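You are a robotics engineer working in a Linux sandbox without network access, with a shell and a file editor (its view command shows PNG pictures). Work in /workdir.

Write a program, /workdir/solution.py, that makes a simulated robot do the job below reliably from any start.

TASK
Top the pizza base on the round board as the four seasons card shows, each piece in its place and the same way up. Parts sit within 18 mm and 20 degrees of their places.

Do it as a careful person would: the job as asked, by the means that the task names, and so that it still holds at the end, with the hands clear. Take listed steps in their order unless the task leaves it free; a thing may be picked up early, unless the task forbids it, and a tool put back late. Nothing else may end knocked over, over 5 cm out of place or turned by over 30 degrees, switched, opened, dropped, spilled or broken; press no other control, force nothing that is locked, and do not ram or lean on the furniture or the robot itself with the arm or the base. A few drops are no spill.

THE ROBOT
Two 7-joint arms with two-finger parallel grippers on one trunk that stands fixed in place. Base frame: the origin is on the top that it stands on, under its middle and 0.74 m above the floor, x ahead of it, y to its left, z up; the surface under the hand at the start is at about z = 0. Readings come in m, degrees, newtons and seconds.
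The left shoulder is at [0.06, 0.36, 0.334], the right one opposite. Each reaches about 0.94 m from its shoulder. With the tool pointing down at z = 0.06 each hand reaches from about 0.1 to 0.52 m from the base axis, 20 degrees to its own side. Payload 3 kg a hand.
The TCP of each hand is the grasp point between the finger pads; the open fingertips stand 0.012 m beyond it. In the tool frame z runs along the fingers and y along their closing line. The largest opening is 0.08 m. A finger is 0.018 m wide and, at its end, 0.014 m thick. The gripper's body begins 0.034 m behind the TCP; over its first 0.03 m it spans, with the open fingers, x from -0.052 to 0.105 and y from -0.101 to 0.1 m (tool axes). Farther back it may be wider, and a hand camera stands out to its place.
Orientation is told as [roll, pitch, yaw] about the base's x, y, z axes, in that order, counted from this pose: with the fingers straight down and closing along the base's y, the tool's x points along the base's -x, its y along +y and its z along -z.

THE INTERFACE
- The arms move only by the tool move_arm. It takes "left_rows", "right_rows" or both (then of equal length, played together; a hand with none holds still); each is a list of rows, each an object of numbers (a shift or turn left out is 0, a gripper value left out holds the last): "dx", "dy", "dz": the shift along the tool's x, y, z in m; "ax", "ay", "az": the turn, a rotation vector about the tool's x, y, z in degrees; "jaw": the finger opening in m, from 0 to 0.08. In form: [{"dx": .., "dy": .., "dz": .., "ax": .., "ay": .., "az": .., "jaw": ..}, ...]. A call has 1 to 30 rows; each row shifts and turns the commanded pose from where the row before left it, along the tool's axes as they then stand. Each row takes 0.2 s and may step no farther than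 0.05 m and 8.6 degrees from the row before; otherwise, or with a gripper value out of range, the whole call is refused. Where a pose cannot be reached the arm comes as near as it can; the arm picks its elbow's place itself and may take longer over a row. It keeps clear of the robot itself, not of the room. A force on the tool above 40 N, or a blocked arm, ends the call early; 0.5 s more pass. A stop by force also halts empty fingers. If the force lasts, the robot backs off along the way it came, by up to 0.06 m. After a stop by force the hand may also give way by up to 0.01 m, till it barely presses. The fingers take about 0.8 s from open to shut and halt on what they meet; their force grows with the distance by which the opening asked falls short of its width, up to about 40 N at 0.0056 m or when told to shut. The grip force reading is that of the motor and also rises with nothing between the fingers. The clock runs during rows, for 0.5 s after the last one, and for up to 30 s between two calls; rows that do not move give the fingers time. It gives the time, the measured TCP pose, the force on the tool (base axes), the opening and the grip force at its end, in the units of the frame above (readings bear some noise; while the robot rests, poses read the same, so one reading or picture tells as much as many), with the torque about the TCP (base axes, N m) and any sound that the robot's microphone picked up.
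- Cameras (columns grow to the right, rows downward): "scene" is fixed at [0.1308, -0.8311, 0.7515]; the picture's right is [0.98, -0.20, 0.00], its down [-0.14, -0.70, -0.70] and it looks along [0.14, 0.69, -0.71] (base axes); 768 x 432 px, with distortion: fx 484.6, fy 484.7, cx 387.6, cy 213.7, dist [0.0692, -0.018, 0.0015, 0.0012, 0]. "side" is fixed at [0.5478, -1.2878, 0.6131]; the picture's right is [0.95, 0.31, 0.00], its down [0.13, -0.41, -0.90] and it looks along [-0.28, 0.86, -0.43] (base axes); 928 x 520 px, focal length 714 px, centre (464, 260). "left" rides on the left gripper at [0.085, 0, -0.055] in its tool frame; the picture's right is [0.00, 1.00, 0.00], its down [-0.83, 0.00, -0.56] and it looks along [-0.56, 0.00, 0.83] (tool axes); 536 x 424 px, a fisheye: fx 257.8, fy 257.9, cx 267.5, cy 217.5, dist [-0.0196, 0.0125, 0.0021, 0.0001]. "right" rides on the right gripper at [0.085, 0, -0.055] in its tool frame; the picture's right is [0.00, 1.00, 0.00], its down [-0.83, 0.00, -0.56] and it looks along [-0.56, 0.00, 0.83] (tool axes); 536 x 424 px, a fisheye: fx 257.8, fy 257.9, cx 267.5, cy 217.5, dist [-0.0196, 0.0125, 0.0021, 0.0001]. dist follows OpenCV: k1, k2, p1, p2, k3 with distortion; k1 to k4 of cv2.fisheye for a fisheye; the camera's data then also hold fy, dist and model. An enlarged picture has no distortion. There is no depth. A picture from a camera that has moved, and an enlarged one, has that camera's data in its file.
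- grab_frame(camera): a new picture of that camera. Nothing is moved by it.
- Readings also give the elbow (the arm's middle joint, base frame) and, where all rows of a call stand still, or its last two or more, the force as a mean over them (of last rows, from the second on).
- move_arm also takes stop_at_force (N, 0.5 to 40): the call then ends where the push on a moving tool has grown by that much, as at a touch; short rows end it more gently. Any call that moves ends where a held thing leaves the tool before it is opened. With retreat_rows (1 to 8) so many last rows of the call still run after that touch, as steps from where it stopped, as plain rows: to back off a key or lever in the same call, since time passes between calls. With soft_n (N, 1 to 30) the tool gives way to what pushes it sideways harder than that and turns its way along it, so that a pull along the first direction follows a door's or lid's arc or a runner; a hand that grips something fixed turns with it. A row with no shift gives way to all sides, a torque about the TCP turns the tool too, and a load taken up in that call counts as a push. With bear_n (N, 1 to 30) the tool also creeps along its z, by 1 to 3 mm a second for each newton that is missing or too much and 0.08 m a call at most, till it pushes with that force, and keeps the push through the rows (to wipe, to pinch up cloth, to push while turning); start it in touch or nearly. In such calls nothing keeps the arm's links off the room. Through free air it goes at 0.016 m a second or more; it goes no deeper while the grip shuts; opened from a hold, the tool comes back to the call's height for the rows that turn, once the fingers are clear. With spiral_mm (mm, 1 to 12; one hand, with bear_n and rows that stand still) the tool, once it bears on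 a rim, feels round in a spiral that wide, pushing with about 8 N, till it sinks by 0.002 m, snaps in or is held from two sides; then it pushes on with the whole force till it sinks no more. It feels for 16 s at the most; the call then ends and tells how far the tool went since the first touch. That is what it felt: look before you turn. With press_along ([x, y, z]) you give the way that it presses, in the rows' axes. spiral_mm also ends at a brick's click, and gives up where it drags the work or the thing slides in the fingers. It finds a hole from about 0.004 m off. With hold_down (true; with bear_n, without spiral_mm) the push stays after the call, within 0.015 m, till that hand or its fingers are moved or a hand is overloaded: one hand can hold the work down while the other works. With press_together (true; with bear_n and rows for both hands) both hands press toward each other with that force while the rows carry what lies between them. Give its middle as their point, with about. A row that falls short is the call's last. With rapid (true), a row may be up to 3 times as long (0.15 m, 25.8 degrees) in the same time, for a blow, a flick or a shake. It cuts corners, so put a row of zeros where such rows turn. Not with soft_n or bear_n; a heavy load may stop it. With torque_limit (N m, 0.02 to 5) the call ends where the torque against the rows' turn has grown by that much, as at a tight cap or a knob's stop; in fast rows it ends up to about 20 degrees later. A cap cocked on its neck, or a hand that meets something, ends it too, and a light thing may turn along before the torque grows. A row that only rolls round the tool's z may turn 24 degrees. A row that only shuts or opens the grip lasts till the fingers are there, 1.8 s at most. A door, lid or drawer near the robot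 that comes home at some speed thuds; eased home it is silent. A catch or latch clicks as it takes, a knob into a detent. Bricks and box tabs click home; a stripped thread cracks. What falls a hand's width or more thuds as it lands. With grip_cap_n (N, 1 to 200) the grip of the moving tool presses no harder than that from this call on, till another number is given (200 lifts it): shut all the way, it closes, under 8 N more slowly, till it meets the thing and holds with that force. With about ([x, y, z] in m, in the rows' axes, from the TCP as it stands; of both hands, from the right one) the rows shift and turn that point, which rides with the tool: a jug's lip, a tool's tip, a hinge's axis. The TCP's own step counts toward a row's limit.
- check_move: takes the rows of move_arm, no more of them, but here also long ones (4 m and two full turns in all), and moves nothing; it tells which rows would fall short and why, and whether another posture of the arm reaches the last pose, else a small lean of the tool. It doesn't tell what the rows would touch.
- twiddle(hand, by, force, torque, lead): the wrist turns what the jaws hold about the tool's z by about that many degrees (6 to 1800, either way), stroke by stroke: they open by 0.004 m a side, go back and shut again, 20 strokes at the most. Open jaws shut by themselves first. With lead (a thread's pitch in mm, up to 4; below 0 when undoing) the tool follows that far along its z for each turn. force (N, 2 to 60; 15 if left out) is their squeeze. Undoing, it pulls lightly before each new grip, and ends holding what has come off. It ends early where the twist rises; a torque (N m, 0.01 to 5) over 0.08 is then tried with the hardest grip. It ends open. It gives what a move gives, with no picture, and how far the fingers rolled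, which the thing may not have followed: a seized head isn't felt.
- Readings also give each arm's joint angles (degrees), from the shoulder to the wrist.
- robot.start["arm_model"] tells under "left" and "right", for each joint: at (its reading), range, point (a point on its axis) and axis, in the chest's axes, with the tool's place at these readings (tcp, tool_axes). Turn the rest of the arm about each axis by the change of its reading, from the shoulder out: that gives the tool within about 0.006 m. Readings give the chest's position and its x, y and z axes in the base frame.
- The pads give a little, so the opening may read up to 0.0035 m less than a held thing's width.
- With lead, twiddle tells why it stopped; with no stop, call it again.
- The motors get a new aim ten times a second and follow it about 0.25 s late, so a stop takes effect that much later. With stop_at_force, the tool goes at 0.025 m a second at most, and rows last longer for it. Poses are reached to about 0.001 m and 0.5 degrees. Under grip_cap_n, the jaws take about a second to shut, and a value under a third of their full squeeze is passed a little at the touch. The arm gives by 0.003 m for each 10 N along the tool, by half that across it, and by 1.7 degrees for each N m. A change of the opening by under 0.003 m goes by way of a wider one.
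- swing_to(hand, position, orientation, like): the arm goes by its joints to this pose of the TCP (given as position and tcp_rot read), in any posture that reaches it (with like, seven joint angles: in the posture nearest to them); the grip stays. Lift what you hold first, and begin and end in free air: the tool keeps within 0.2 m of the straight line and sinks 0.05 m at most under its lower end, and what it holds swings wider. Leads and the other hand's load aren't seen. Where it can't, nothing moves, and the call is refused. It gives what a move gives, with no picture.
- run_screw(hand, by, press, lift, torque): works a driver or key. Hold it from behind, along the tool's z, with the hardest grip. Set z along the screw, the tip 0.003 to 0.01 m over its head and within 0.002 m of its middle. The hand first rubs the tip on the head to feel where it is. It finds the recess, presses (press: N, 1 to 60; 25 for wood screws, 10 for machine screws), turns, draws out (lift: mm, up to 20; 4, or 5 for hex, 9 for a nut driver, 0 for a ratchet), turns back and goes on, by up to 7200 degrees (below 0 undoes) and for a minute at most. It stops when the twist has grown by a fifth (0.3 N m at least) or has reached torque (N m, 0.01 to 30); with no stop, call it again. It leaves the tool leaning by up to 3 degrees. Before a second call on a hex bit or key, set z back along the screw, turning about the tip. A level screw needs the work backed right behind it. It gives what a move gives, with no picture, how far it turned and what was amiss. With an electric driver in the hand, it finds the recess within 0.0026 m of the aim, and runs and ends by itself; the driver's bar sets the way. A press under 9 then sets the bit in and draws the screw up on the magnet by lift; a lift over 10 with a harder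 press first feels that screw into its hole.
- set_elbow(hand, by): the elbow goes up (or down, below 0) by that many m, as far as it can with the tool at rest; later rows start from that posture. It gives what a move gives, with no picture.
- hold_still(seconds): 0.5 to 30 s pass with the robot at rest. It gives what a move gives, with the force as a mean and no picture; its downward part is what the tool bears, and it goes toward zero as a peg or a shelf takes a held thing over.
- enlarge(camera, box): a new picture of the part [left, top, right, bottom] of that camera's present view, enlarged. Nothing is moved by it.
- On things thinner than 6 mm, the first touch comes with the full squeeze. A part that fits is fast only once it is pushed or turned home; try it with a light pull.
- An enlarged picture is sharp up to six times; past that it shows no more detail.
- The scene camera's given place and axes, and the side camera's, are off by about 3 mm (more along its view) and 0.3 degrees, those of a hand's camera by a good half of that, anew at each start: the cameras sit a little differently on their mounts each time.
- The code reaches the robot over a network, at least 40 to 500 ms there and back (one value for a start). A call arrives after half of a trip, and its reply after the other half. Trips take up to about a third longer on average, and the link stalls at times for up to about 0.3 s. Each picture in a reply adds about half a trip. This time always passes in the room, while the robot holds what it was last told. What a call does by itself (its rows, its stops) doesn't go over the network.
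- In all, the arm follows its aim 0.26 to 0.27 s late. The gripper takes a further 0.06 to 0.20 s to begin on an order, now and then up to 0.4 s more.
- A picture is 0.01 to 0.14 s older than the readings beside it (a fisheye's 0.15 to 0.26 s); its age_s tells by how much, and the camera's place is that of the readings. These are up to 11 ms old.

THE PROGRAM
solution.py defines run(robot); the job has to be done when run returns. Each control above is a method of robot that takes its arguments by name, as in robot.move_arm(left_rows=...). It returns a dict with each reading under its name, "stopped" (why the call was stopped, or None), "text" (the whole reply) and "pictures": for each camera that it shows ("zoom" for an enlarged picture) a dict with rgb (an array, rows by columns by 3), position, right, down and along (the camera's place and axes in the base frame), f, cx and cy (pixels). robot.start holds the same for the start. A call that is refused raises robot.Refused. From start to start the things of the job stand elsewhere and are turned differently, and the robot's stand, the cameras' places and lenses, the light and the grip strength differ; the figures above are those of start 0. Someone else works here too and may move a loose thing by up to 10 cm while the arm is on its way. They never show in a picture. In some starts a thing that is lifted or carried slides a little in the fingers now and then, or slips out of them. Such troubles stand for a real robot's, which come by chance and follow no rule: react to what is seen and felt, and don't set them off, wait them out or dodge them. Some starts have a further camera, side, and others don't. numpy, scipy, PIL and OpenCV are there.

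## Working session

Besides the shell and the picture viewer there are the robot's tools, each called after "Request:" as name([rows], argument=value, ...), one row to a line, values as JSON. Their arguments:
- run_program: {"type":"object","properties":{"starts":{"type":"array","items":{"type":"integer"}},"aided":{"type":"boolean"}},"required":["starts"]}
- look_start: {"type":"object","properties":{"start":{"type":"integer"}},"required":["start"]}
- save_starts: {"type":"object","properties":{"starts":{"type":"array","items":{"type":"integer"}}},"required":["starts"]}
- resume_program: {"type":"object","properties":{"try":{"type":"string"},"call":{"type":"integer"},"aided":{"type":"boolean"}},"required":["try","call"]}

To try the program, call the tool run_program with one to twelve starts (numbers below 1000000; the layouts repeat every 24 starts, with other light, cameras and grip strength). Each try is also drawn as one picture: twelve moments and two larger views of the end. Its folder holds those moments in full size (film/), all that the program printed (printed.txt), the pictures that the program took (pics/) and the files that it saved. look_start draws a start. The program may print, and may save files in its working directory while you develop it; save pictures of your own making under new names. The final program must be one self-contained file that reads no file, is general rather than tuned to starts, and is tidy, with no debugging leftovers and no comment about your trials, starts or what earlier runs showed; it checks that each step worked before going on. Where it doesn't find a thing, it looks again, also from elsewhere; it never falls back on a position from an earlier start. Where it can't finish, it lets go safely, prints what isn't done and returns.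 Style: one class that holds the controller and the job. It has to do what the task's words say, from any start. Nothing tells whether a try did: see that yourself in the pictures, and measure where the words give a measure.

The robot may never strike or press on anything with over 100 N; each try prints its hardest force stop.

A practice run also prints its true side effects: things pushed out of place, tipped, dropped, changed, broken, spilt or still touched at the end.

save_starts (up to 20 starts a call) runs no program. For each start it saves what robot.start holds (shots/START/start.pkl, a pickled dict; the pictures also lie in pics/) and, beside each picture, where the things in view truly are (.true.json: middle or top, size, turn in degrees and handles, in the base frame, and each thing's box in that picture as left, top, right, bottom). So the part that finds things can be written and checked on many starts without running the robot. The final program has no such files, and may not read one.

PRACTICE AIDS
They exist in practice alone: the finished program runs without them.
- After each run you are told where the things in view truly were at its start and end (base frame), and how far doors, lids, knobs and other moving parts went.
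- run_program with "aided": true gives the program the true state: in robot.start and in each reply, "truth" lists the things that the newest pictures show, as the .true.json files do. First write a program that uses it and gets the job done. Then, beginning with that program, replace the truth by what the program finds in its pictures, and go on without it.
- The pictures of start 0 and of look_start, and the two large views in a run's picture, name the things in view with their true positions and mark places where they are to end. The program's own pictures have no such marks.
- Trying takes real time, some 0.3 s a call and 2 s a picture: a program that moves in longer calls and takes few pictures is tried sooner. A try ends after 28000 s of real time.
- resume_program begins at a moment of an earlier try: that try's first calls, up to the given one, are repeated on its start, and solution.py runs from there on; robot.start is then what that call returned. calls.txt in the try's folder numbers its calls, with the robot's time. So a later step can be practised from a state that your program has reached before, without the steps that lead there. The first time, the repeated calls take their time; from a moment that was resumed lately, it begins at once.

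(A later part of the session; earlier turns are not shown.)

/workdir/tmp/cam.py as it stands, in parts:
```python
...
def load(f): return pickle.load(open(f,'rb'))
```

```bash
cd /workdir && cat src/c_pizza.py src/d_card.py
```

```text
    # ------------------------------------------------------------------ seeing the pizza

    def spot_pizza(self, picture):
        """Search a whole picture for a red disc with a pale rim and a cross of dough."""
        step = 0.004
        ground = self.grid((0.0, 0.72), (-0.8, 0.8), step)
        colours, seen = self.sample(picture, self.at_height(ground, self.SAUCE_Z))
        red = ((self.tones(colours)[..., 0] > 0.45) & seen).astype(np.float32)
        radius = np.linalg.norm(self.grid((-0.14, 0.142), (-0.14, 0.142), step), axis=-1)
        disc, ring = radius < 0.108, (radius > 0.122) & (radius < 0.14)
        fit = cv2.filter2D(red, -1, (disc / disc.sum() - ring / ring.sum()).astype(np.float32),
                           borderType=cv2.BORDER_CONSTANT)
        for _ in range(3):
            best = np.unravel_index(fit.argmax(), fit.shape)
            if fit[best] < 0.3:
                break
            for angle in sorted(range(-40, 50, 10), key=abs):
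                pizza = self.fit_cross(picture, Record(xy=ground[best], angle=angle))
                if pizza and pizza.support >= 32 and np.linalg.norm(pizza.xy - ground[best]) < 0.02:
                    return pizza
            fit[np.linalg.norm(ground - ground[best], axis=-1) < 0.1] = 0
        return None

    def fit_cross(self, picture, guess):
        """Refine the pizza's pose on its dough strips; None if they are not near the guess."""
        xy, angle = np.array(guess.xy, float), float(guess.angle)
        along = np.tile(np.r_[-0.102:-0.011:0.005, 0.012:0.103:0.005], 2)
        across = np.arange(-0.020, 0.0201, 0.0005)
        flank = 14
        second = np.arange(len(along)) >= len(along) // 2
        for tolerance in (0.006, 0.003, 0.002):
            ahead, left = self.turn(angle).T
            way = np.where(second[:, None], left, ahead)
            side = np.where(second[:, None], -ahead, left)
            points = xy + (along[:, None] * way)[:, None] + across[:, None] * side[:, None]
            colours, seen = self.sample(picture, self.at_height(points, self.STRIP_Z - 0.002))
            redness = cv2.blur(self.tones(colours)[..., 0], (7, 1))
            before, middle, after = redness[:, :-2 * flank], redness[:, flank:-flank], redness[:, 2 * flank:]
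            ridge = np.minimum(before, after) - middle
            ridge[(middle > 0.55) | ~seen[:, :-2 * flank] | ~seen[:, 2 * flank:]] = 0
            found = ridge.max(1) > 0.15
            weight = np.maximum(ridge - 0.6 * ridge.max(1, keepdims=True), 0) + 1e-9
            offset = weight @ across[flank:-flank] / weight.sum(1)
            if min(found[second].sum(), found[~second].sum()) < 6:
                return None
            model = np.c_[side, along][found]
            fit = least_squares(lambda p: model @ p - offset[found], np.zeros(3), jac=lambda p: model,
                                loss="cauchy", f_scale=tolerance / 2)
            xy, angle = xy + fit.x[:2], angle + np.degrees(fit.x[2])
            found[found] = np.abs(fit.fun) < tolerance
        if min(found[second].sum(), found[~second].sum()) < 6:
            return None
        return Record(xy=xy, angle=angle, support=int(found.sum()))

    # ------------------------------------------------------------------ seeing the card

    def spot_drawing(self, picture):
        """Find the card's pizza drawing. Gives a function from the drawing's coordinates
        (right and up, in radii of its sauce) to the directions in which they are seen."""
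        step = 1 / 300
        plane = self.grid((-1.1, 0.4), (-1.2, 1.2), step)[..., ::-1]
        axes = self.camera_axes(picture)
        colours, seen = self.sample(picture, picture["position"] + self.at_height(plane, 1.0) @ axes)
        red = ((self.tones(colours)[..., 0] > 0.55) & seen).astype(np.uint8)
        count, discs, stats, _ = cv2.connectedComponentsWithStats(
            cv2.morphologyEx(red, cv2.MORPH_CLOSE, np.ones((17, 17), np.uint8)))
        for label in 1 + np.argsort(-stats[1:, cv2.CC_STAT_AREA])[:3]:
            outlines = cv2.findContours(red * (discs == label), cv2.RETR_EXTERNAL, cv2.CHAIN_APPROX_NONE)[0]
            quarters = [o[:, 0] for o in sorted(outlines, key=cv2.contourArea)[-4:] if cv2.contourArea(o) > 1200]
            if len(quarters) < 4:
                continue
            quarters = [plane[q[:, 1], q[:, 0]] for q in quarters]
            middles = np.array([q.mean(0) for q in quarters])
            sight = self.at_height(middles.mean(0), 1.0) @ axes
            if sight[2] < 0:
                landing = picture["position"] + sight * (self.SAUCE_Z - picture["position"][2]) / sight[2]
                if np.linalg.norm(landing[:2] - self.pizza.xy) < self.SAUCE_RADIUS:
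                    continue
            # The hand camera shows the card upside down.
            signs = np.sign(middles - middles.mean(0)) * (-1, 1)
            if len({tuple(s) for s in signs}) < 4:
                continue
            first = cv2.getPerspectiveTransform(np.float32(middles), np.float32(signs * 0.44))
            outline = self.at_height(np.concatenate(quarters), 1.0)

            def misfit(p):
                mapped = outline @ np.append(p, 1).reshape(3, 3).T
                mapped = mapped[:, :2] / mapped[:, 2:]
                return np.minimum(1 - np.linalg.norm(mapped, axis=1), np.abs(mapped).min(1) - 0.035)

            fit = least_squares(misfit, first.ravel()[:8], loss="soft_l1", f_scale=0.01)
            if np.mean(np.abs(fit.fun) < 0.025) > 0.85:
                back = np.linalg.inv(np.append(fit.x, 1).reshape(3, 3))
                return lambda points: self.at_height(points, 1.0) @ back.T @ axes
        return None

    def read_drawing(self, picture, sight):
        """The toppings drawn on the card: kind, place (up and left, in radii) and direction."""
        step = 0.01
        sheet = self.grid((-1.0, 1.001), (-1.0, 1.001), step)
        directions = sight(sheet)
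        directions /= np.linalg.norm(directions, axis=-1, keepdims=True)
        colours, seen = self.sample(picture, picture["position"] + directions)
        inside = (np.linalg.norm(sheet, axis=-1) < 0.96) & (np.abs(sheet).min(-1) > 0.07)
        if not seen[inside].all():
            return []
        tones = self.tones(colours)
        sauce = np.median(tones[inside], axis=0)
        drawn = (np.linalg.norm((tones - sauce)[..., :2], axis=-1) > 0.33 * sauce[0]) & inside
        drawn = cv2.morphologyEx(drawn.astype(np.uint8), cv2.MORPH_OPEN, np.ones((7, 7), np.uint8))
        count, labels = cv2.connectedComponents(drawn)
        marks = []
        for label in range(1, count):
            points, shade = sheet[labels == label], tones[labels == label]
            size = np.sqrt(len(points) / np.pi) * step
            if size < 0.06:
                continue
            middle = points.mean(0)
            radius = np.linalg.norm(points - middle, axis=1) / size
            redness, yellowness, lightness = np.median(shade[radius < 0.7], axis=0) - (0, sauce[1], sauce[2])
            ringed = shade[radius < 0.25, 2].mean() - shade[(radius > 0.4) & (radius < 0.6), 2].mean()
            if yellowness > 0.35 and redness > 0.45 * sauce[0]:
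                kind = "tomato"
            elif ringed > 0.3:
                kind = "mushroom"
            elif lightness < -0.1:
                kind = "olive"
            else:
                kind = "sausage" if redness > 0.25 * sauce[0] else "mozzarella"
            right, up = np.linalg.eigh(np.cov(points.T))[1][:, 1]
            marks.append(Record(kind=kind, spot=np.array([middle[1], -middle[0]]),
                                angle=np.degrees(np.arctan2(-right, up))))
        return marks

    @staticmethod
    def same_reading(first, second):
        return 0 < len(first) == len(second) and all(
            any(a.kind == b.kind and np.linalg.norm(a.spot - b.spot) < 0.04 for b in second) for a in first)
```

```bash
cd /workdir && cat src/f_motion.py src/g_plan.py
```

```text
    # ------------------------------------------------------------------ moving

    def measured_pose(self, hand):
        roll, pitch, yaw = self.state[hand + "_tcp_rot"]
        return np.array(self.state[hand + "_position"], float), self.tool_axes(yaw, pitch, roll)

    def pose(self, hand):
        """The commanded pose, with the yaw counted within half a turn of the arm's bearing."""
        position, axes = self.aim[hand]
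        ahead, bearing = -axes[:, 0], self.bearing(hand, position)
        yaw = bearing + self.wrap(np.degrees(np.arctan2(ahead[1], ahead[0])) - bearing, 360)
        return np.array([*position, yaw, -np.degrees(np.arcsin(ahead[2]))])

    def bearing(self, hand, point):
        dx, dy = point[:2] - self.SHOULDERS[hand][:2]
        return np.degrees(np.arctan2(dy, dx))

    def gap(self, hand):
        return self.state[hand + "_finger_gap"]

    def rows(self, hand, poses, step, turn_step):
        """Rows that lead straight through these poses, and where each row ends."""
        position, axes = self.aim[hand]
        rows, ends = [], []
        for pose in poses:
            shift = pose[:3] - position
            turn = Rotation.from_matrix(axes.T @ self.tool_axes(*pose[3:])).as_rotvec(degrees=True)
            count = int(np.ceil(max(np.linalg.norm(shift) / step, np.linalg.norm(turn) / turn_step) - 1e-3))
            for _ in range(count):
                rows.append(dict(zip(("dx", "dy", "dz", "ax", "ay", "az"),
                                     (np.r_[axes.T @ shift, turn] / count).tolist())))
                position = position + shift / count
                axes = axes @ Rotation.from_rotvec(turn / count, degrees=True).as_matrix()
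                ends.append((position, axes))
        return (rows, ends) if rows else ([{"dz": 0.0}], [self.aim[hand]])

    def in_reach(self, hand, poses):
        rows, _ = self.rows(hand, poses, 1.0, 90)
        return "fall short" not in self.robot.check_move(**{hand + "_rows": rows[:30]})["text"]

    def move(self, hand, poses, step=0.04, jaw=None, **options):
        """Go through these poses. False if the hand was stopped or fell short."""
        rows, ends = self.rows(hand, poses, step, 8)
        if jaw is not None:
            rows[0]["jaw"] = float(np.clip(jaw, 0, 0.08))
        for first in range(0, len(rows), 30):
            self.state = self.robot.move_arm(**{hand + "_rows": rows[first:first + 30]}, **options)
            self.aim[hand] = ends[first:first + 30][-1]
            if self.state["stopped"] or np.linalg.norm(self.measured_pose(hand)[0] - self.aim[hand][0]) > 0.012:
                self.aim[hand] = self.measured_pose(hand)
                return False
        return True

    @staticmethod
    def lifted(pose, rise):
        return pose + (0, 0, rise, 0, 0)

    def stretch(self, hand, pose):
        """The distance from shoulder to wrist that this pose asks for."""
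        up = -self.tool_axes(*pose[3:])[:, 2]
        span = pose[:3] + self.WRIST_BACK * up - self.SHOULDERS[hand]
        return np.hypot(span @ up, np.linalg.norm(np.cross(span, up)) - self.WRIST_ASIDE)

    def eased(self, hand, pose):
        """The pose with as much more lean as the arm needs so near its own base."""
        pose = np.array(pose, float)
        while (self.stretch(hand, pose) < self.FOLDED and pose[4] < 38
               and abs(pose[3] - self.bearing(hand, pose)) < 65):
            pose[4] += 2
        return pose

    def route(self, hand, start, goal):
        """Poses that rise, cross over and sink to the goal. Where the straight way would brush
        the card or the robot's uprights, the hand turns over the middle of the table."""
        level = max(min(start[2], goal[2]), self.CARRY_Z)
        corners = [self.lifted(pose, max(level - pose[2], 0)) for pose in (start, goal)]
        room = [self.body_room(pose) for pose in np.linspace(*corners, 12)]
        if min(room) < min(0.02, room[0], room[-1]) - 0.002:
            corners[1:1] = [np.r_[np.clip(pose[0], 0.28, 0.42), pose[1:]] for pose in corners]
        poses = [corners[0]]
        for a, b in zip(corners, corners[1:]):
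            count = int(max(np.linalg.norm((b - a)[:3]) / 0.12, abs(b - a)[3] / 90)) + 1
            poses += list(np.linspace(a, b, count + 1)[1:])
        if not self.held:
            poses = [self.eased(hand, pose) for pose in poses[:-1]] + poses[-1:]
        return poses + [goal]

    def travel(self, hand, goal, **options):
        poses = self.route(hand, self.pose(hand), goal)
        if not self.move(hand, poses, step=0.03 if self.held else 0.04, **options):
            raise self.Setback(f"the {hand} hand stopped on its way: {self.state['stopped']}")

    def park(self, hand):
        goal = np.array([0.33, self.SHOULDERS[hand][1], self.PARK_Z, 0, 0])
        if self.pizza:
            goal[1] = self.pizza.xy[1] + 0.39 * np.sign(goal[1])
        if np.linalg.norm(self.aim[hand][0] - goal[:3]) > 0.02:
            self.travel(hand, self.eased(hand, goal), jaw=0.06)

    def make_way_for(self, hand):
        self.park("right" if hand == "left" else "left")

    # ------------------------------------------------------------------ planning a grip

    def on_hand(self, pose, points):
        """Points given as ahead, left and up from the TCP, in the base frame."""
        return pose[:3] + points * (-1, 1, -1) @ self.tool_axes(*pose[3:]).T

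    def body_room(self, pose):
        """How far the gripper's body stays from the card's plane and the robot's uprights."""
        body = self.on_hand(pose, self.BODY)
        room = (np.linalg.norm(body[:, None, :2] - self.UPRIGHTS[:, :2], axis=-1) - self.UPRIGHTS[:, 2]).min()
        return min(room, ((body - self.card.point) @ self.card.normal).min()) if self.card else room

    def relief(self, points, floor=0.0):
        """The height of the board and the bare pizza under these points; elsewhere, the floor."""
        local = (points - self.pizza.xy) @ self.turn(self.pizza.angle)
        radius = np.linalg.norm(local, axis=-1)
        height = np.where(np.abs(local).min(-1) < self.STRIP_HALF_WIDTH, self.STRIP_Z, self.SAUCE_Z)
        height = np.maximum(height, np.minimum(self.SAUCE_Z + 1.1 * (radius - self.RIM_FOOT), self.RIM_Z))
        return np.select([radius < self.RIM_RADIUS, radius < self.BOARD_RADIUS], [height, self.BOARD_Z], floor)

    def distance_to(self, piece, points):
        """How far these points lie outside a piece's outline."""
        shape = self.KINDS[piece.kind]
        local = np.abs((points - piece.xy) @ self.turn(piece.angle))
        local[..., 0] = np.maximum(local[..., 0] - (shape.long - shape.short), 0)
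        return np.linalg.norm(local, axis=-1) - shape.short

    def grip_pose(self, xy, tips_z, yaw, lean):
        """The pose that has the fingertips' lowest edge at a height, with the pads round a spot."""
        sine, cosine = np.sin(np.radians(lean)), np.cos(np.radians(lean))
        half = self.FINGER_WIDTH / 2
        ahead = self.TIP * sine - 0.7 * half * min(2 * sine, 1)
        return np.array([*(xy + self.turn(yaw) @ (ahead, 0)), tips_z + self.TIP * cosine + half * sine, yaw, lean])

    def finger_prints(self, pose, width, opening, margin=0.0):
        """Points of the fingertips' undersides as they open from a width."""
        ahead = np.linspace(-1, 1, 5) * self.FINGER_WIDTH / 2
        side = np.linspace(width / 2, opening / 2 + self.FINGER_THICKNESS + margin, 6)
        points = np.stack(np.meshgrid(ahead, np.r_[side, -side], -self.TIP), -1).reshape(-1, 3)
        prints = self.on_hand(pose, points)
        prints[:, :2] += np.sign(points[:, :1]) * margin * self.turn(pose[3])[:, 0]
        return prints

    def rate_grip(self, hand, xy, floor, yaw, lean, width, opening, others):
        """The cost of having the fingers round a spot in this way, and how high above the floor
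        the fingertips have to stay there."""
        pose = self.grip_pose(xy, floor, yaw, lean)
        away = abs(yaw - self.bearing(hand, xy))
        stretch = self.stretch(hand, np.r_[pose[:2], self.CARRY_Z, yaw, lean])
        if away > 105 or not self.FOLDED - 0.035 < stretch < self.STRETCHED or (room := self.body_room(pose)) < 0.004:
            return np.inf, 0.0
        prints = [self.finger_prints(pose, width, opening, margin) for margin in (0.0, 0.0015, 0.003)]
        rises = [max((self.relief(p[:, :2], floor) - p[:, 2]).max(), 0) for p in prints]
        free = min((self.distance_to(other, prints[0][:, :2]).min() for other in others), default=1.0)
        # Other people's things stand beyond the trays.
        spread = np.abs(self.on_hand(pose, self.BODY)[:, 1] - self.pizza.xy[1]).max()
        cost = (max(0.005 - free, 0) * 700 + max(-free, 0) * 3000 + np.mean(rises) * 400
                + max(0.025 - room, 0) * 200 + max(spread - 0.40, 0) * 60 + max(self.FOLDED - stretch, 0) * 100
                + (max(away - 70, 0) / 30) ** 2 + abs(yaw) / 150)
        return cost, rises[1]

    def plan_transfer(self, hand, piece, goal, goal_angle):
        """Choose the hand's lean, its yaw for taking and for laying a piece, and the grip's height."""
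        shape = self.KINDS[piece.kind]
        goal_floor = float(self.relief(goal, self.TRAY_Z))

        def best(xy, floor, yaws, lean, width, slacks):
            near = [p for p in self.pieces if p is not piece and np.linalg.norm(p.xy - xy) < 0.075]
            options = []
            for slack, extra in slacks:
                for yaw in yaws:
                    cost, rise = self.rate_grip(hand, xy, floor, yaw, lean, width, width + slack, near)
                    options.append((cost + extra, rise, yaw, width + slack))
            return min(options)

        if shape.long == shape.short:
            every = np.arange(-180, 180, 4.0)
            grips = [(0.0, 2 * shape.short, every, every)]
        else:
            halves = np.array([-360, -180, 0, 180])
            grips = [(penalty, 2 * radius, piece.angle + across + halves, goal_angle + across + halves)
                     for penalty, radius, across in ((0.0, shape.short, 0), (2.0, shape.long, 90))]
        plan = Record(cost=np.inf)
        for lean in range(0, 40, 6):
            for penalty, width, take_yaws, lay_yaws in grips:
                if penalty + lean / 12 >= plan.cost:
                    continue
                take_cost, take_rise, take_yaw, opening = best(
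                    piece.xy, piece.floor, take_yaws, lean, width, [(0.014, 0), (0.007, 2)])
                if take_cost >= plan.cost:
                    continue
                lay_cost, lay_rise, lay_yaw, _ = best(goal, goal_floor, lay_yaws, lean, width, [(0.004, 0)])
                cost = penalty + lean / 12 + take_cost + lay_cost
                if cost < plan.cost:
                    hold = max(take_rise + 0.0005, min(lay_rise + 0.0005, shape.hold - lean * 0.0001), 0.0015)
                    plan = Record(cost=cost, hand=hand, lean=lean, width=width, opening=opening, hold=hold,
                                  take_yaw=take_yaw, lay_yaw=lay_yaw,
                                  lay_z=goal_floor + max(hold, lay_rise) + 0.0005)
        return plan
```

```bash
cd /workdir && cat src/h_job.py tmp/dev_truth.py; cat tmp/cam.py tmp/mont.py tmp/show.py tmp/log.sh tmp/runs.sh
```

```text
    # ------------------------------------------------------------------ looking

    def snap(self, camera):
        self.shot = self.robot.grab_frame(camera=camera)
        picture = dict(self.shot["pictures"][camera])
        if self.held:
            picture["finger_line"] = 0.1
        return picture

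    def view_pose(self, hand, xy, z, yaw, lean=None):
        """A pose from which the hand's camera has this spot in the middle of its clear view."""
        for tilt in range(0, 40, 5) if lean is None else [lean]:
            camera = self.on_hand(np.array([0, 0, z, 0, tilt]), self.CAMERA)
            ahead = camera[0] + (camera[2] - self.SAUCE_Z) * np.tan(np.radians(22 - tilt))
            pose = np.array([*(xy - self.turn(yaw) @ (ahead, 0)), z, yaw, tilt])
            for _ in range(15):
                if self.body_room(pose) < 0.02:
                    pose[0] += 0.01 * np.sign(0.35 - pose[0])
            if self.stretch(hand, pose) > self.FOLDED or abs(yaw - self.bearing(hand, pose)) > 65:
                break
        return pose

    def look(self, hand, xy, z, yaw=0.0, lean=None, **options):
        """Bring the hand's camera over a spot and note where the pizza and the pieces are."""
        self.travel(hand, self.view_pose(hand, xy, z, yaw, lean), **options)
        picture = self.snap(hand)
        self.note_pizza(picture)
        self.note_pieces(picture)
        return picture

    def note_pizza(self, picture):
        pizza = self.fit_cross(picture, self.pizza)
        if pizza and pizza.support >= 40:
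            self.pizza = pizza
        return pizza

    def find_pizza(self):
        for picture in self.robot.start["pictures"].values():
            self.pizza = self.pizza or self.spot_pizza(picture)
        self.make_way_for("left")
        self.look("left", self.pizza.xy, self.WIDE_LOOK_Z, 0.0, jaw=0.08)

    def read_card(self):
        readings = []
        for ahead, left, z in ((0.08, 0.09, 0.32), (0.08, -0.04, 0.31), (0.05, 0.03, 0.35)):
            self.travel("left", np.array([*(self.pizza.xy + (ahead, left)), z, 0, -36]))
            picture = self.snap("left")
            sight = self.spot_drawing(picture)
            if sight is None:
                continue
            marks = self.read_drawing(picture, sight)
            for other, other_sight, other_marks in readings:
                if self.same_reading(marks, other_marks):
                    origins = [picture["position"], other["position"]]
                    right, left, top, bottom = (
                        self.nearest_point(origins, [sight(end), other_sight(end)])
                        for end in np.array([(1, 0), (-1, 0), (0, 1), (0, -1)]))
                    normal = np.cross(right - left, top - bottom)
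                    self.card = Record(point=(top + bottom) / 2, normal=normal / np.linalg.norm(normal))
                    order = list(self.KINDS)
                    self.places = sorted(marks, key=lambda m: (order.index(m.kind), round(np.ptp(np.abs(m.spot)), 1)))
                    return
            readings.append((picture, sight, marks))

    # ------------------------------------------------------------------ the job

    def place_xy(self, place):
        return self.pizza.xy + self.turn(self.pizza.angle) @ place.spot * self.SAUCE_RADIUS

    def take(self, plan, piece):
        hand, shape = plan.hand, self.KINDS[piece.kind]

        def pose(tips_z):
            return self.grip_pose(piece.xy, tips_z, plan.take_yaw, plan.lean)

        self.travel(hand, pose(piece.floor + shape.height + 0.008), jaw=plan.opening)
        self.move(hand, [pose(piece.floor + 0.004)], step=0.005, stop_at_force=3)
        self.move(hand, [pose(-0.002)], step=0.002, stop_at_force=2.5)
        floor = self.state[hand + "_position"][2] - pose(0)[2]
        self.move(hand, [pose(floor + plan.hold)])
        self.move(hand, [], jaw=0.0, grip_cap_n=shape.force)
        print('   floor %.4f' % floor, 'gap', self.gap(hand), self.state[hand + '_grip_force'], np.round((self.state[hand + '_position'] - pose(floor + plan.hold)[:3]) * 1000, 1), self.state['stopped'], self.state[hand + '_joint angles'])
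        self.held = piece

    def lay(self, plan, goal):
        hand = plan.hand
        pose = self.grip_pose(goal, plan.lay_z, plan.lay_yaw, plan.lean)
        self.travel(hand, self.lifted(pose, 0.018))
        self.move(hand, [pose], step=0.003, stop_at_force=2.5)
        print('   lay', self.gap(hand), np.round((self.state[hand + '_position'] - pose[:3]) * 1000, 1), bool(self.state['stopped']))
        self.move(hand, [], jaw=max(self.gap(hand) + 0.004, plan.width + 0.003))
        self.held = None
        self.move(hand, [self.lifted(pose, 0.02)], step=0.008)
        self.move(hand, [], jaw=plan.width + 0.02)

    def run(self):
        self.find_pizza()
        self.read_card()
        for hand, side in (("left", 1), ("right", -1)):
            self.make_way_for(hand)
            self.look(hand, self.pizza.xy + (-0.02, side * 0.26), self.WIDE_LOOK_Z)
        self.places.sort(key=lambda p: (list(self.KINDS).index(p.kind), round(np.ptp(np.abs(p.spot)), 1), p.spot[1]))
        for place in self.places:
            goal = self.place_xy(place)
            free = [p for p in self.pieces if p.kind == place.kind and np.linalg.norm(p.xy - self.pizza.xy) > 0.15]
            if not free: continue
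            piece = min(free, key=lambda p: np.linalg.norm(p.xy - goal))
            hand = "left" if piece.xy[1] > self.pizza.xy[1] else "right"
            try:
                self.make_way_for(hand)
                plan = self.plan_transfer(hand, piece, goal, place.angle + self.pizza.angle)
                self.look(hand, piece.xy, self.CLOSE_LOOK_Z, plan.take_yaw, jaw=plan.opening)
                piece = min((p for p in self.pieces if p.kind == place.kind), key=lambda p: np.linalg.norm(p.xy - piece.xy))
                plan = self.plan_transfer(hand, piece, goal, place.angle + self.pizza.angle)
                print(place.kind[:4], np.round(place.spot * 114), hand, np.round(piece.xy, 3), ' '.join('%s %.3g' % (k, v) for k, v in vars(plan).items() if k not in ('hand', 'width', 'opening')))
                self.take(plan, piece)
                self.pieces = [p for p in self.pieces if p is not piece]
                self.look(hand, (goal + self.pizza.xy) / 2, self.CARRY_Z, plan.lay_yaw, plan.lean)
                self.lay(plan, goal)
                self.look(hand, (goal + self.pizza.xy) / 2, self.CLOSE_LOOK_Z, plan.lay_yaw)
            except self.Setback as e:
                print('SETBACK', e, self.pose(hand).round(3))
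                self.held = None
                self.look(hand, self.aim[hand][0][:2], self.CLOSE_LOOK_Z, self.pose(hand)[3], jaw=0.06)
        for hand in ("right", "left"):
            self.make_way_for(hand)
            self.look(hand, self.pizza.xy, self.WIDE_LOOK_Z)
            self.look(hand, self.pizza.xy + (-0.055, -0.055), self.CLOSE_LOOK_Z)
        self.park(hand)


def run(robot):
    PizzaTopper(robot).run()


import pickle
class Dev(PizzaTopper):
    n = 0
    def snap(self, camera):
        p = super().snap(camera)
        p['truth'] = self.shot.get('truth'); p['gap'] = self.gap(camera) if camera in self.aim else None
        p['pizza'] = self.pizza and (self.pizza.xy, self.pizza.angle)
        p['card'] = self.card and (self.card.point, self.card.normal)
        self.n += 1
        pickle.dump(p, open('p%03d.pkl' % self.n, 'wb'))
        return p
    def note_pieces(self, picture):
        T = picture['truth']; T = T['things'] if isinstance(T, dict) else T
        for t in T:
            kind = [k for k in self.KINDS if k in t['name']][0]
            xy = np.array(t['centre'][:2])
            if t['foot_top_z'][0] > 0.035: continue
            self.pieces = [p for p in self.pieces if np.linalg.norm(p.xy - xy) > 0.012]
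            self.pieces.append(Record(kind=kind, xy=xy, floor=t['foot_top_z'][0], angle=self.wrap(t['yaw'])))

def run(robot):
    Dev(robot).run()
import numpy as np, cv2, pickle
def axes(p): return np.array([p['right'],p['down'],p['along']],float)
def project(p,X):
    X=np.asarray(X,float); c=(X-np.asarray(p['position']))@axes(p).T
    x,y,z=c[...,0],c[...,1],c[...,2]
    m=p.get('model'); fy=p.get('fy',p['f'])
    if m=='fisheye':
        r=np.hypot(x,y)+1e-12; t=np.arctan2(r,z); k=p['dist']; t2=t*t
        s=t*(1+t2*(k[0]+t2*(k[1]+t2*(k[2]+t2*k[3]))))/r; a,b=x*s,y*s
    else:
        a,b=x/z,y/z
        if m=='radial':
            k1,k2,p1,p2,k3=p['dist']; r2=a*a+b*b; s=1+r2*(k1+r2*(k2+r2*k3))
            a,b=a*s+2*p1*a*b+p2*(r2+2*a*a), b*s+p1*(r2+2*b*b)+2*p2*a*b
    return np.stack([p['f']*a+p['cx'],fy*b+p['cy']],-1)
def rays(p,uv):
    uv=np.asarray(uv,float).reshape(-1,1,2); K=np.array([[p['f'],0,p['cx']],[0,p.get('fy',p['f']),p['cy']],[0,0,1]])
    m=p.get('model')
    if m=='fisheye': n=cv2.fisheye.undistortPoints(uv,K,np.array(p['dist'],float))
    else: n=cv2.undistortPoints(uv,K,np.array(p.get('dist',np.zeros(5)),float))
    d=np.c_[n.reshape(-1,2),np.ones(len(n))]@axes(p)
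    return d/np.linalg.norm(d,axis=1,keepdims=True)
def onz(p,uv,z):
    d=rays(p,uv); o=np.asarray(p['position']); return o+d*((z-o[2])/d[:,2:3])
def tri(obs):
    A=np.zeros((3,3)); b=np.zeros(3)
    for p,uv in obs:
        d=rays(p,uv)[0]; M=np.eye(3)-np.outer(d,d); A+=M; b+=M@p['position']
    X=np.linalg.solve(A,b); return X,[np.round(project(p,X)-uv,1) for p,uv in obs]
def ortho(p,cx,cy,z,half,res=0.001):
    g=np.arange(-half,half+res/2,res); X,Y=np.meshgrid(cx-g,cy-g,indexing='ij')
    uv=project(p,np.stack([X,Y,np.full_like(X,z)],-1)).astype(np.float32)
    return cv2.remap(p['rgb'],uv[...,0],uv[...,1],cv2.INTER_CUBIC)
def load(f): return pickle.load(open(f,'rb'))
import pickle,cv2,numpy as np,sys
def mont(ims,cols):
    h=max(i.shape[0] for i in ims); w=max(i.shape[1] for i in ims)
    rows=(len(ims)+cols-1)//cols
    o=np.zeros((rows*h,cols*w,3),np.uint8)
    for k,i in enumerate(ims):
        o[k//cols*h:k//cols*h+i.shape[0],k%cols*w:k%cols*w+i.shape[1]]=i
    return o
if __name__=='__main__':
  for cam in ['scene','left','right']:
    for g in range(2):
        ims=[]
        for s in range(g*12,g*12+12):
            d=pickle.load(open(f'shots/{s}/start.pkl','rb'))
            im=d['pictures'][cam]['rgb'][...,::-1].copy()
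            cv2.putText(im,str(s),(10,30),0,1,(0,255,0),2)
            ims.append(im)
            if cam=='scene': print(s,list(d['pictures']),d['left_position'],d['right_position'],d['left_tcp_rot'],d['right_tcp_rot'],d['pictures']['scene']['position'],d['chest position'], im.shape, d['pictures']['left']['rgb'].shape,d['pictures']['left']['f'])
        cv2.imwrite(f'tmp/m_{cam}{g}.png',mont(ims,3 if cam=='scene' else 4))
import sys,pickle,cv2,numpy as np
sys.path.insert(0,'/workdir/tmp')
from mont import mont
out=sys.argv[1]; cols=int(sys.argv[2]); ims=[]
for f in sys.argv[3:]:
    im=pickle.load(open(f,'rb'))['rgb'][...,::-1].copy() if f.endswith('pkl') else cv2.imread(f)
    cv2.putText(im,'/'.join(f.split('/')[-1:]),(5,15),0,.5,(0,255,0),1); ims.append(im)
cv2.imwrite(out,mont(ims,cols))
cat $1/printed.txt | tr -d "'" | cut -c1-200 | paste -s | sed 's/\t \+/ | /g; s/\t/\n/g'
ls -d /workdir/runs/* | tail -$1
```

```bash
cd /workdir && ls runs/013_start0 | head -80 | tr '\n' ' '; python tmp/show.py tmp/a.png 3 runs/013_start0/p00{1,4,5,6,7,8}.pkl runs/013_start0/p0{51,52,53,54,56,57}.pkl; nproc; python -c "
import pickle
p=pickle.load(open('runs/013_start0/p008.pkl','rb'))
print({k:(v if k!='rgb' else v.shape) for k,v in p.items()})"
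```

```text
calls.txt film film.png p001.pkl p002.pkl p003.pkl p004.pkl p005.pkl p006.pkl p007.pkl p008.pkl p009.pkl p010.pkl p011.pkl p012.pkl p013.pkl p014.pkl p015.pkl p016.pkl p017.pkl p018.pkl p019.pkl p020.pkl p021.pkl p022.pkl p023.pkl p024.pkl p025.pkl p026.pkl p027.pkl p028.pkl p029.pkl p030.pkl p031.pkl p032.pkl p033.pkl p034.pkl p035.pkl p036.pkl p037.pkl p038.pkl p039.pkl p040.pkl p041.pkl p042.pkl p043.pkl p044.pkl p045.pkl p046.pkl p047.pkl p048.pkl p049.pkl p050.pkl p051.pkl p052.pkl p053.pkl p054.pkl p055.pkl p056.pkl p057.pkl pics printed.txt solution.py 2
{'position': array([ 0.2949, -0.2438,  0.1653]), 'right': array([-0.6967,  0.7173,  0.001 ]), 'down': array([0.5934, 0.5756, 0.5625]), 'along': array([ 0.4029,  0.3926, -0.8267]), 'f': 257.8, 'cx': 267.5, 'cy': 217.5, 'fy': 257.9, 'dist': array([-0.0196,  0.0125,  0.0021,  0.0001]), 'model': 'fisheye', 'age_s': 0.229, 'rgb': (424, 536, 3), 'truth': [{'name': 'mozzarella slice', 'centre': [0.226, -0.477, 0.015], 'size': [0.038, 0.036, 0.013], 'yaw': -89.0, 'tilt': 0, 'foot_top_z': [0.008, 0.021]}, {'name': 'sausage slice', 'centre': [0.292, -0.476, 0.014], 'size': [0.03, 0.029, 0.012], 'yaw': -52.0, 'tilt': 0, 'foot_top_z': [0.008, 0.02]}, {'name': 'sausage slice', 'centre': [0.358, -0.475, 0.014], 'size': [0.03, 0.029, 0.012], 'yaw': -15.0, 'tilt': 0, 'foot_top_z': [0.008, 0.02]}, {'name': 'sausage slice', 'centre': [0.424, -0.473, 0.014], 'size': [0.03, 0.029, 0.012], 'yaw': 22.0, 'tilt': 0, 'foot_top_z': [0.008, 0.02]}, {'name': 'mozzarella slice', 'centre': [0.273, 0.114, 0.015], 'size': [0.038, 0.036, 0.013], 'yaw': -31.0, 'tilt': 0, 'foot_top_z': [0.008, 0.021]}, {'name': 'black olive', 'centre': [0.339, 0.113, 0.017], 'size': [0.025, 0.019, 0.018], 'yaw': 6.0, 'tilt': 0, 'foot_top_z': [0.008, 0.026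]}, {'name': 'black olive', 'centre': [0.405, 0.111, 0.017], 'size': [0.025, 0.019, 0.018], 'yaw': 43.0, 'tilt': 0, 'foot_top_z': [0.008, 0.026]}, {'name': 'black olive', 'centre': [0.471, 0.109, 0.017], 'size': [0.025, 0.019, 0.018], 'yaw': 80.0, 'tilt': 0, 'foot_top_z': [0.008, 0.026]}, {'name': 'mozzarella slice', 'centre': [0.268, 0.05, 0.015], 'size': [0.038, 0.036, 0.013], 'yaw': 29.0, 'tilt': 0, 'foot_top_z': [0.008, 0.021]}, {'name': 'mushroom cap', 'centre': [0.334, 0.049, 0.016], 'size': [0.032, 0.031, 0.016], 'yaw': 66.0, 'tilt': 0, 'foot_top_z': [0.008, 0.024]}, {'name': 'mushroom cap', 'centre': [0.4, 0.047, 0.016], 'size': [0.032, 0.031, 0.016], 'yaw': 103.0, 'tilt': 0, 'foot_top_z': [0.008, 0.024]}, {'name': 'mushroom cap', 'centre': [0.466, 0.046, 0.016], 'size': [0.032, 0.031, 0.016], 'yaw': 140.0, 'tilt': 0, 'foot_top_z': [0.008, 0.024]}, {'name': 'mozzarella slice', 'centre': [0.321, -0.218, 0.027], 'size': [0.038, 0.036, 0.013], 'yaw': 135.0, 'tilt': 0, 'foot_top_z': [0.02, 0.033]}, {'name': 'tomato half', 'centre': [0.294, -0.412, 0.016], 'size': [0.03, 0.029, 0.017], 'yaw': 128.0, 'tilt': 0, 'foot_top_z': [0.008, 0.025]}, {'name': 'tomato half', 'centre': [0.36, -0.411, 0.016], 'size': [0.03, 0.029, 0.017], 'yaw': 165.0, 'tilt': 0, 'foot_top_z': [0.008, 0.025]}, {'name': 'tomato half', 'centre': [0.426, -0.409, 0.016], 'size': [0.03, 0.029, 0.017], 'yaw': -158.0, 'tilt': 0, 'foot_top_z': [0.008, 0.025]}], 'gap': 0.0575, 'pizza': (array([ 0.35434207, -0.18688103]), np.float64(-0.28447255884142214)), 'card': (array([ 0.59675038, -0.14541015,  0.1336784 ]), array([-0.86562703, -0.00799246,  0.50062557]))}
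```

View /workdir/tmp/a.png

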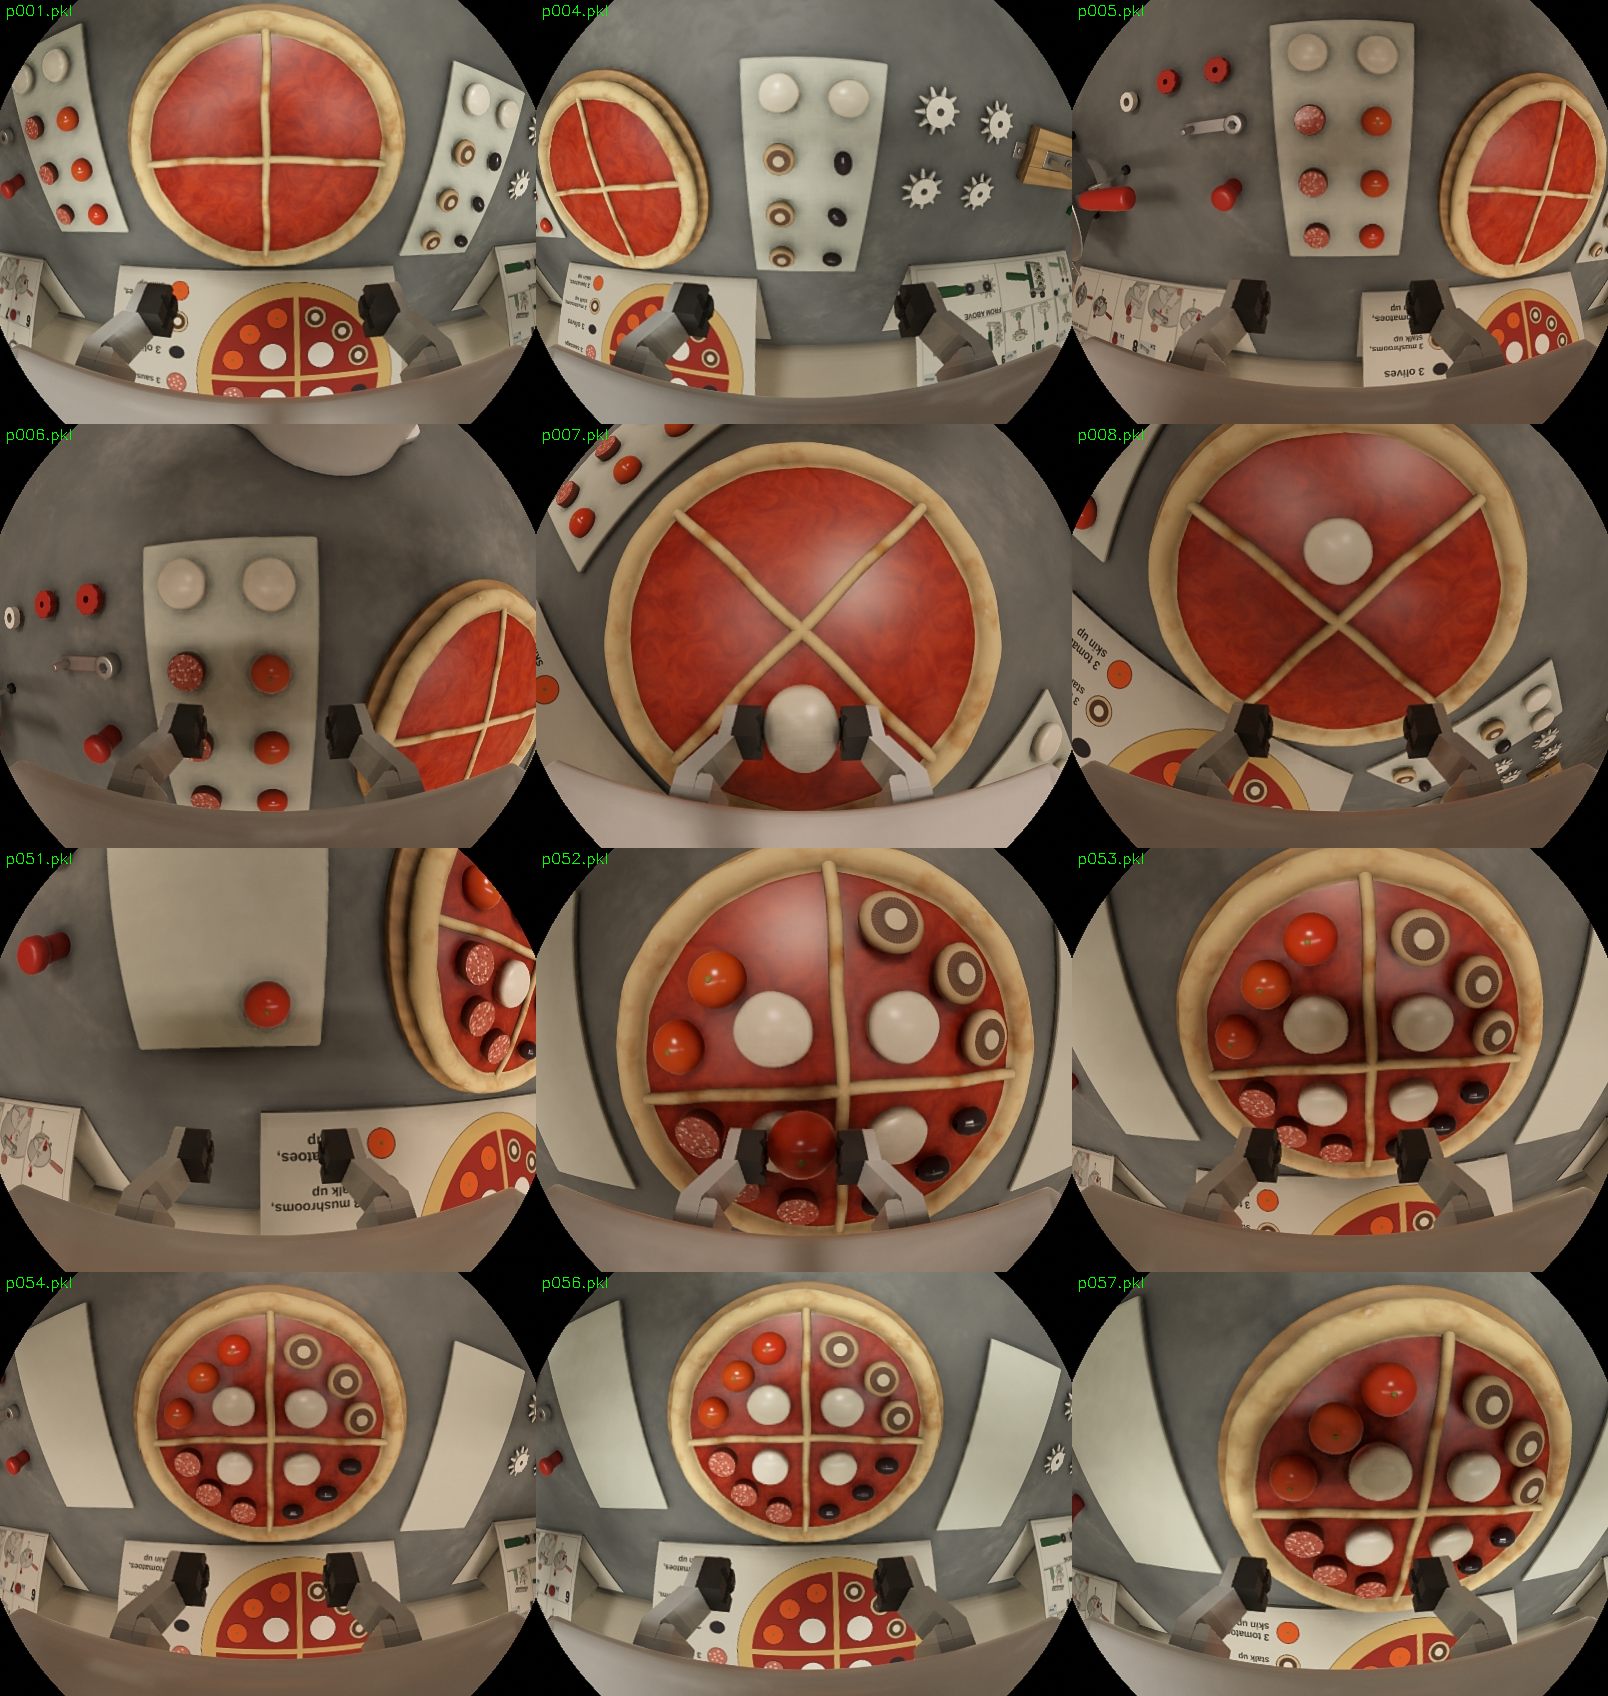

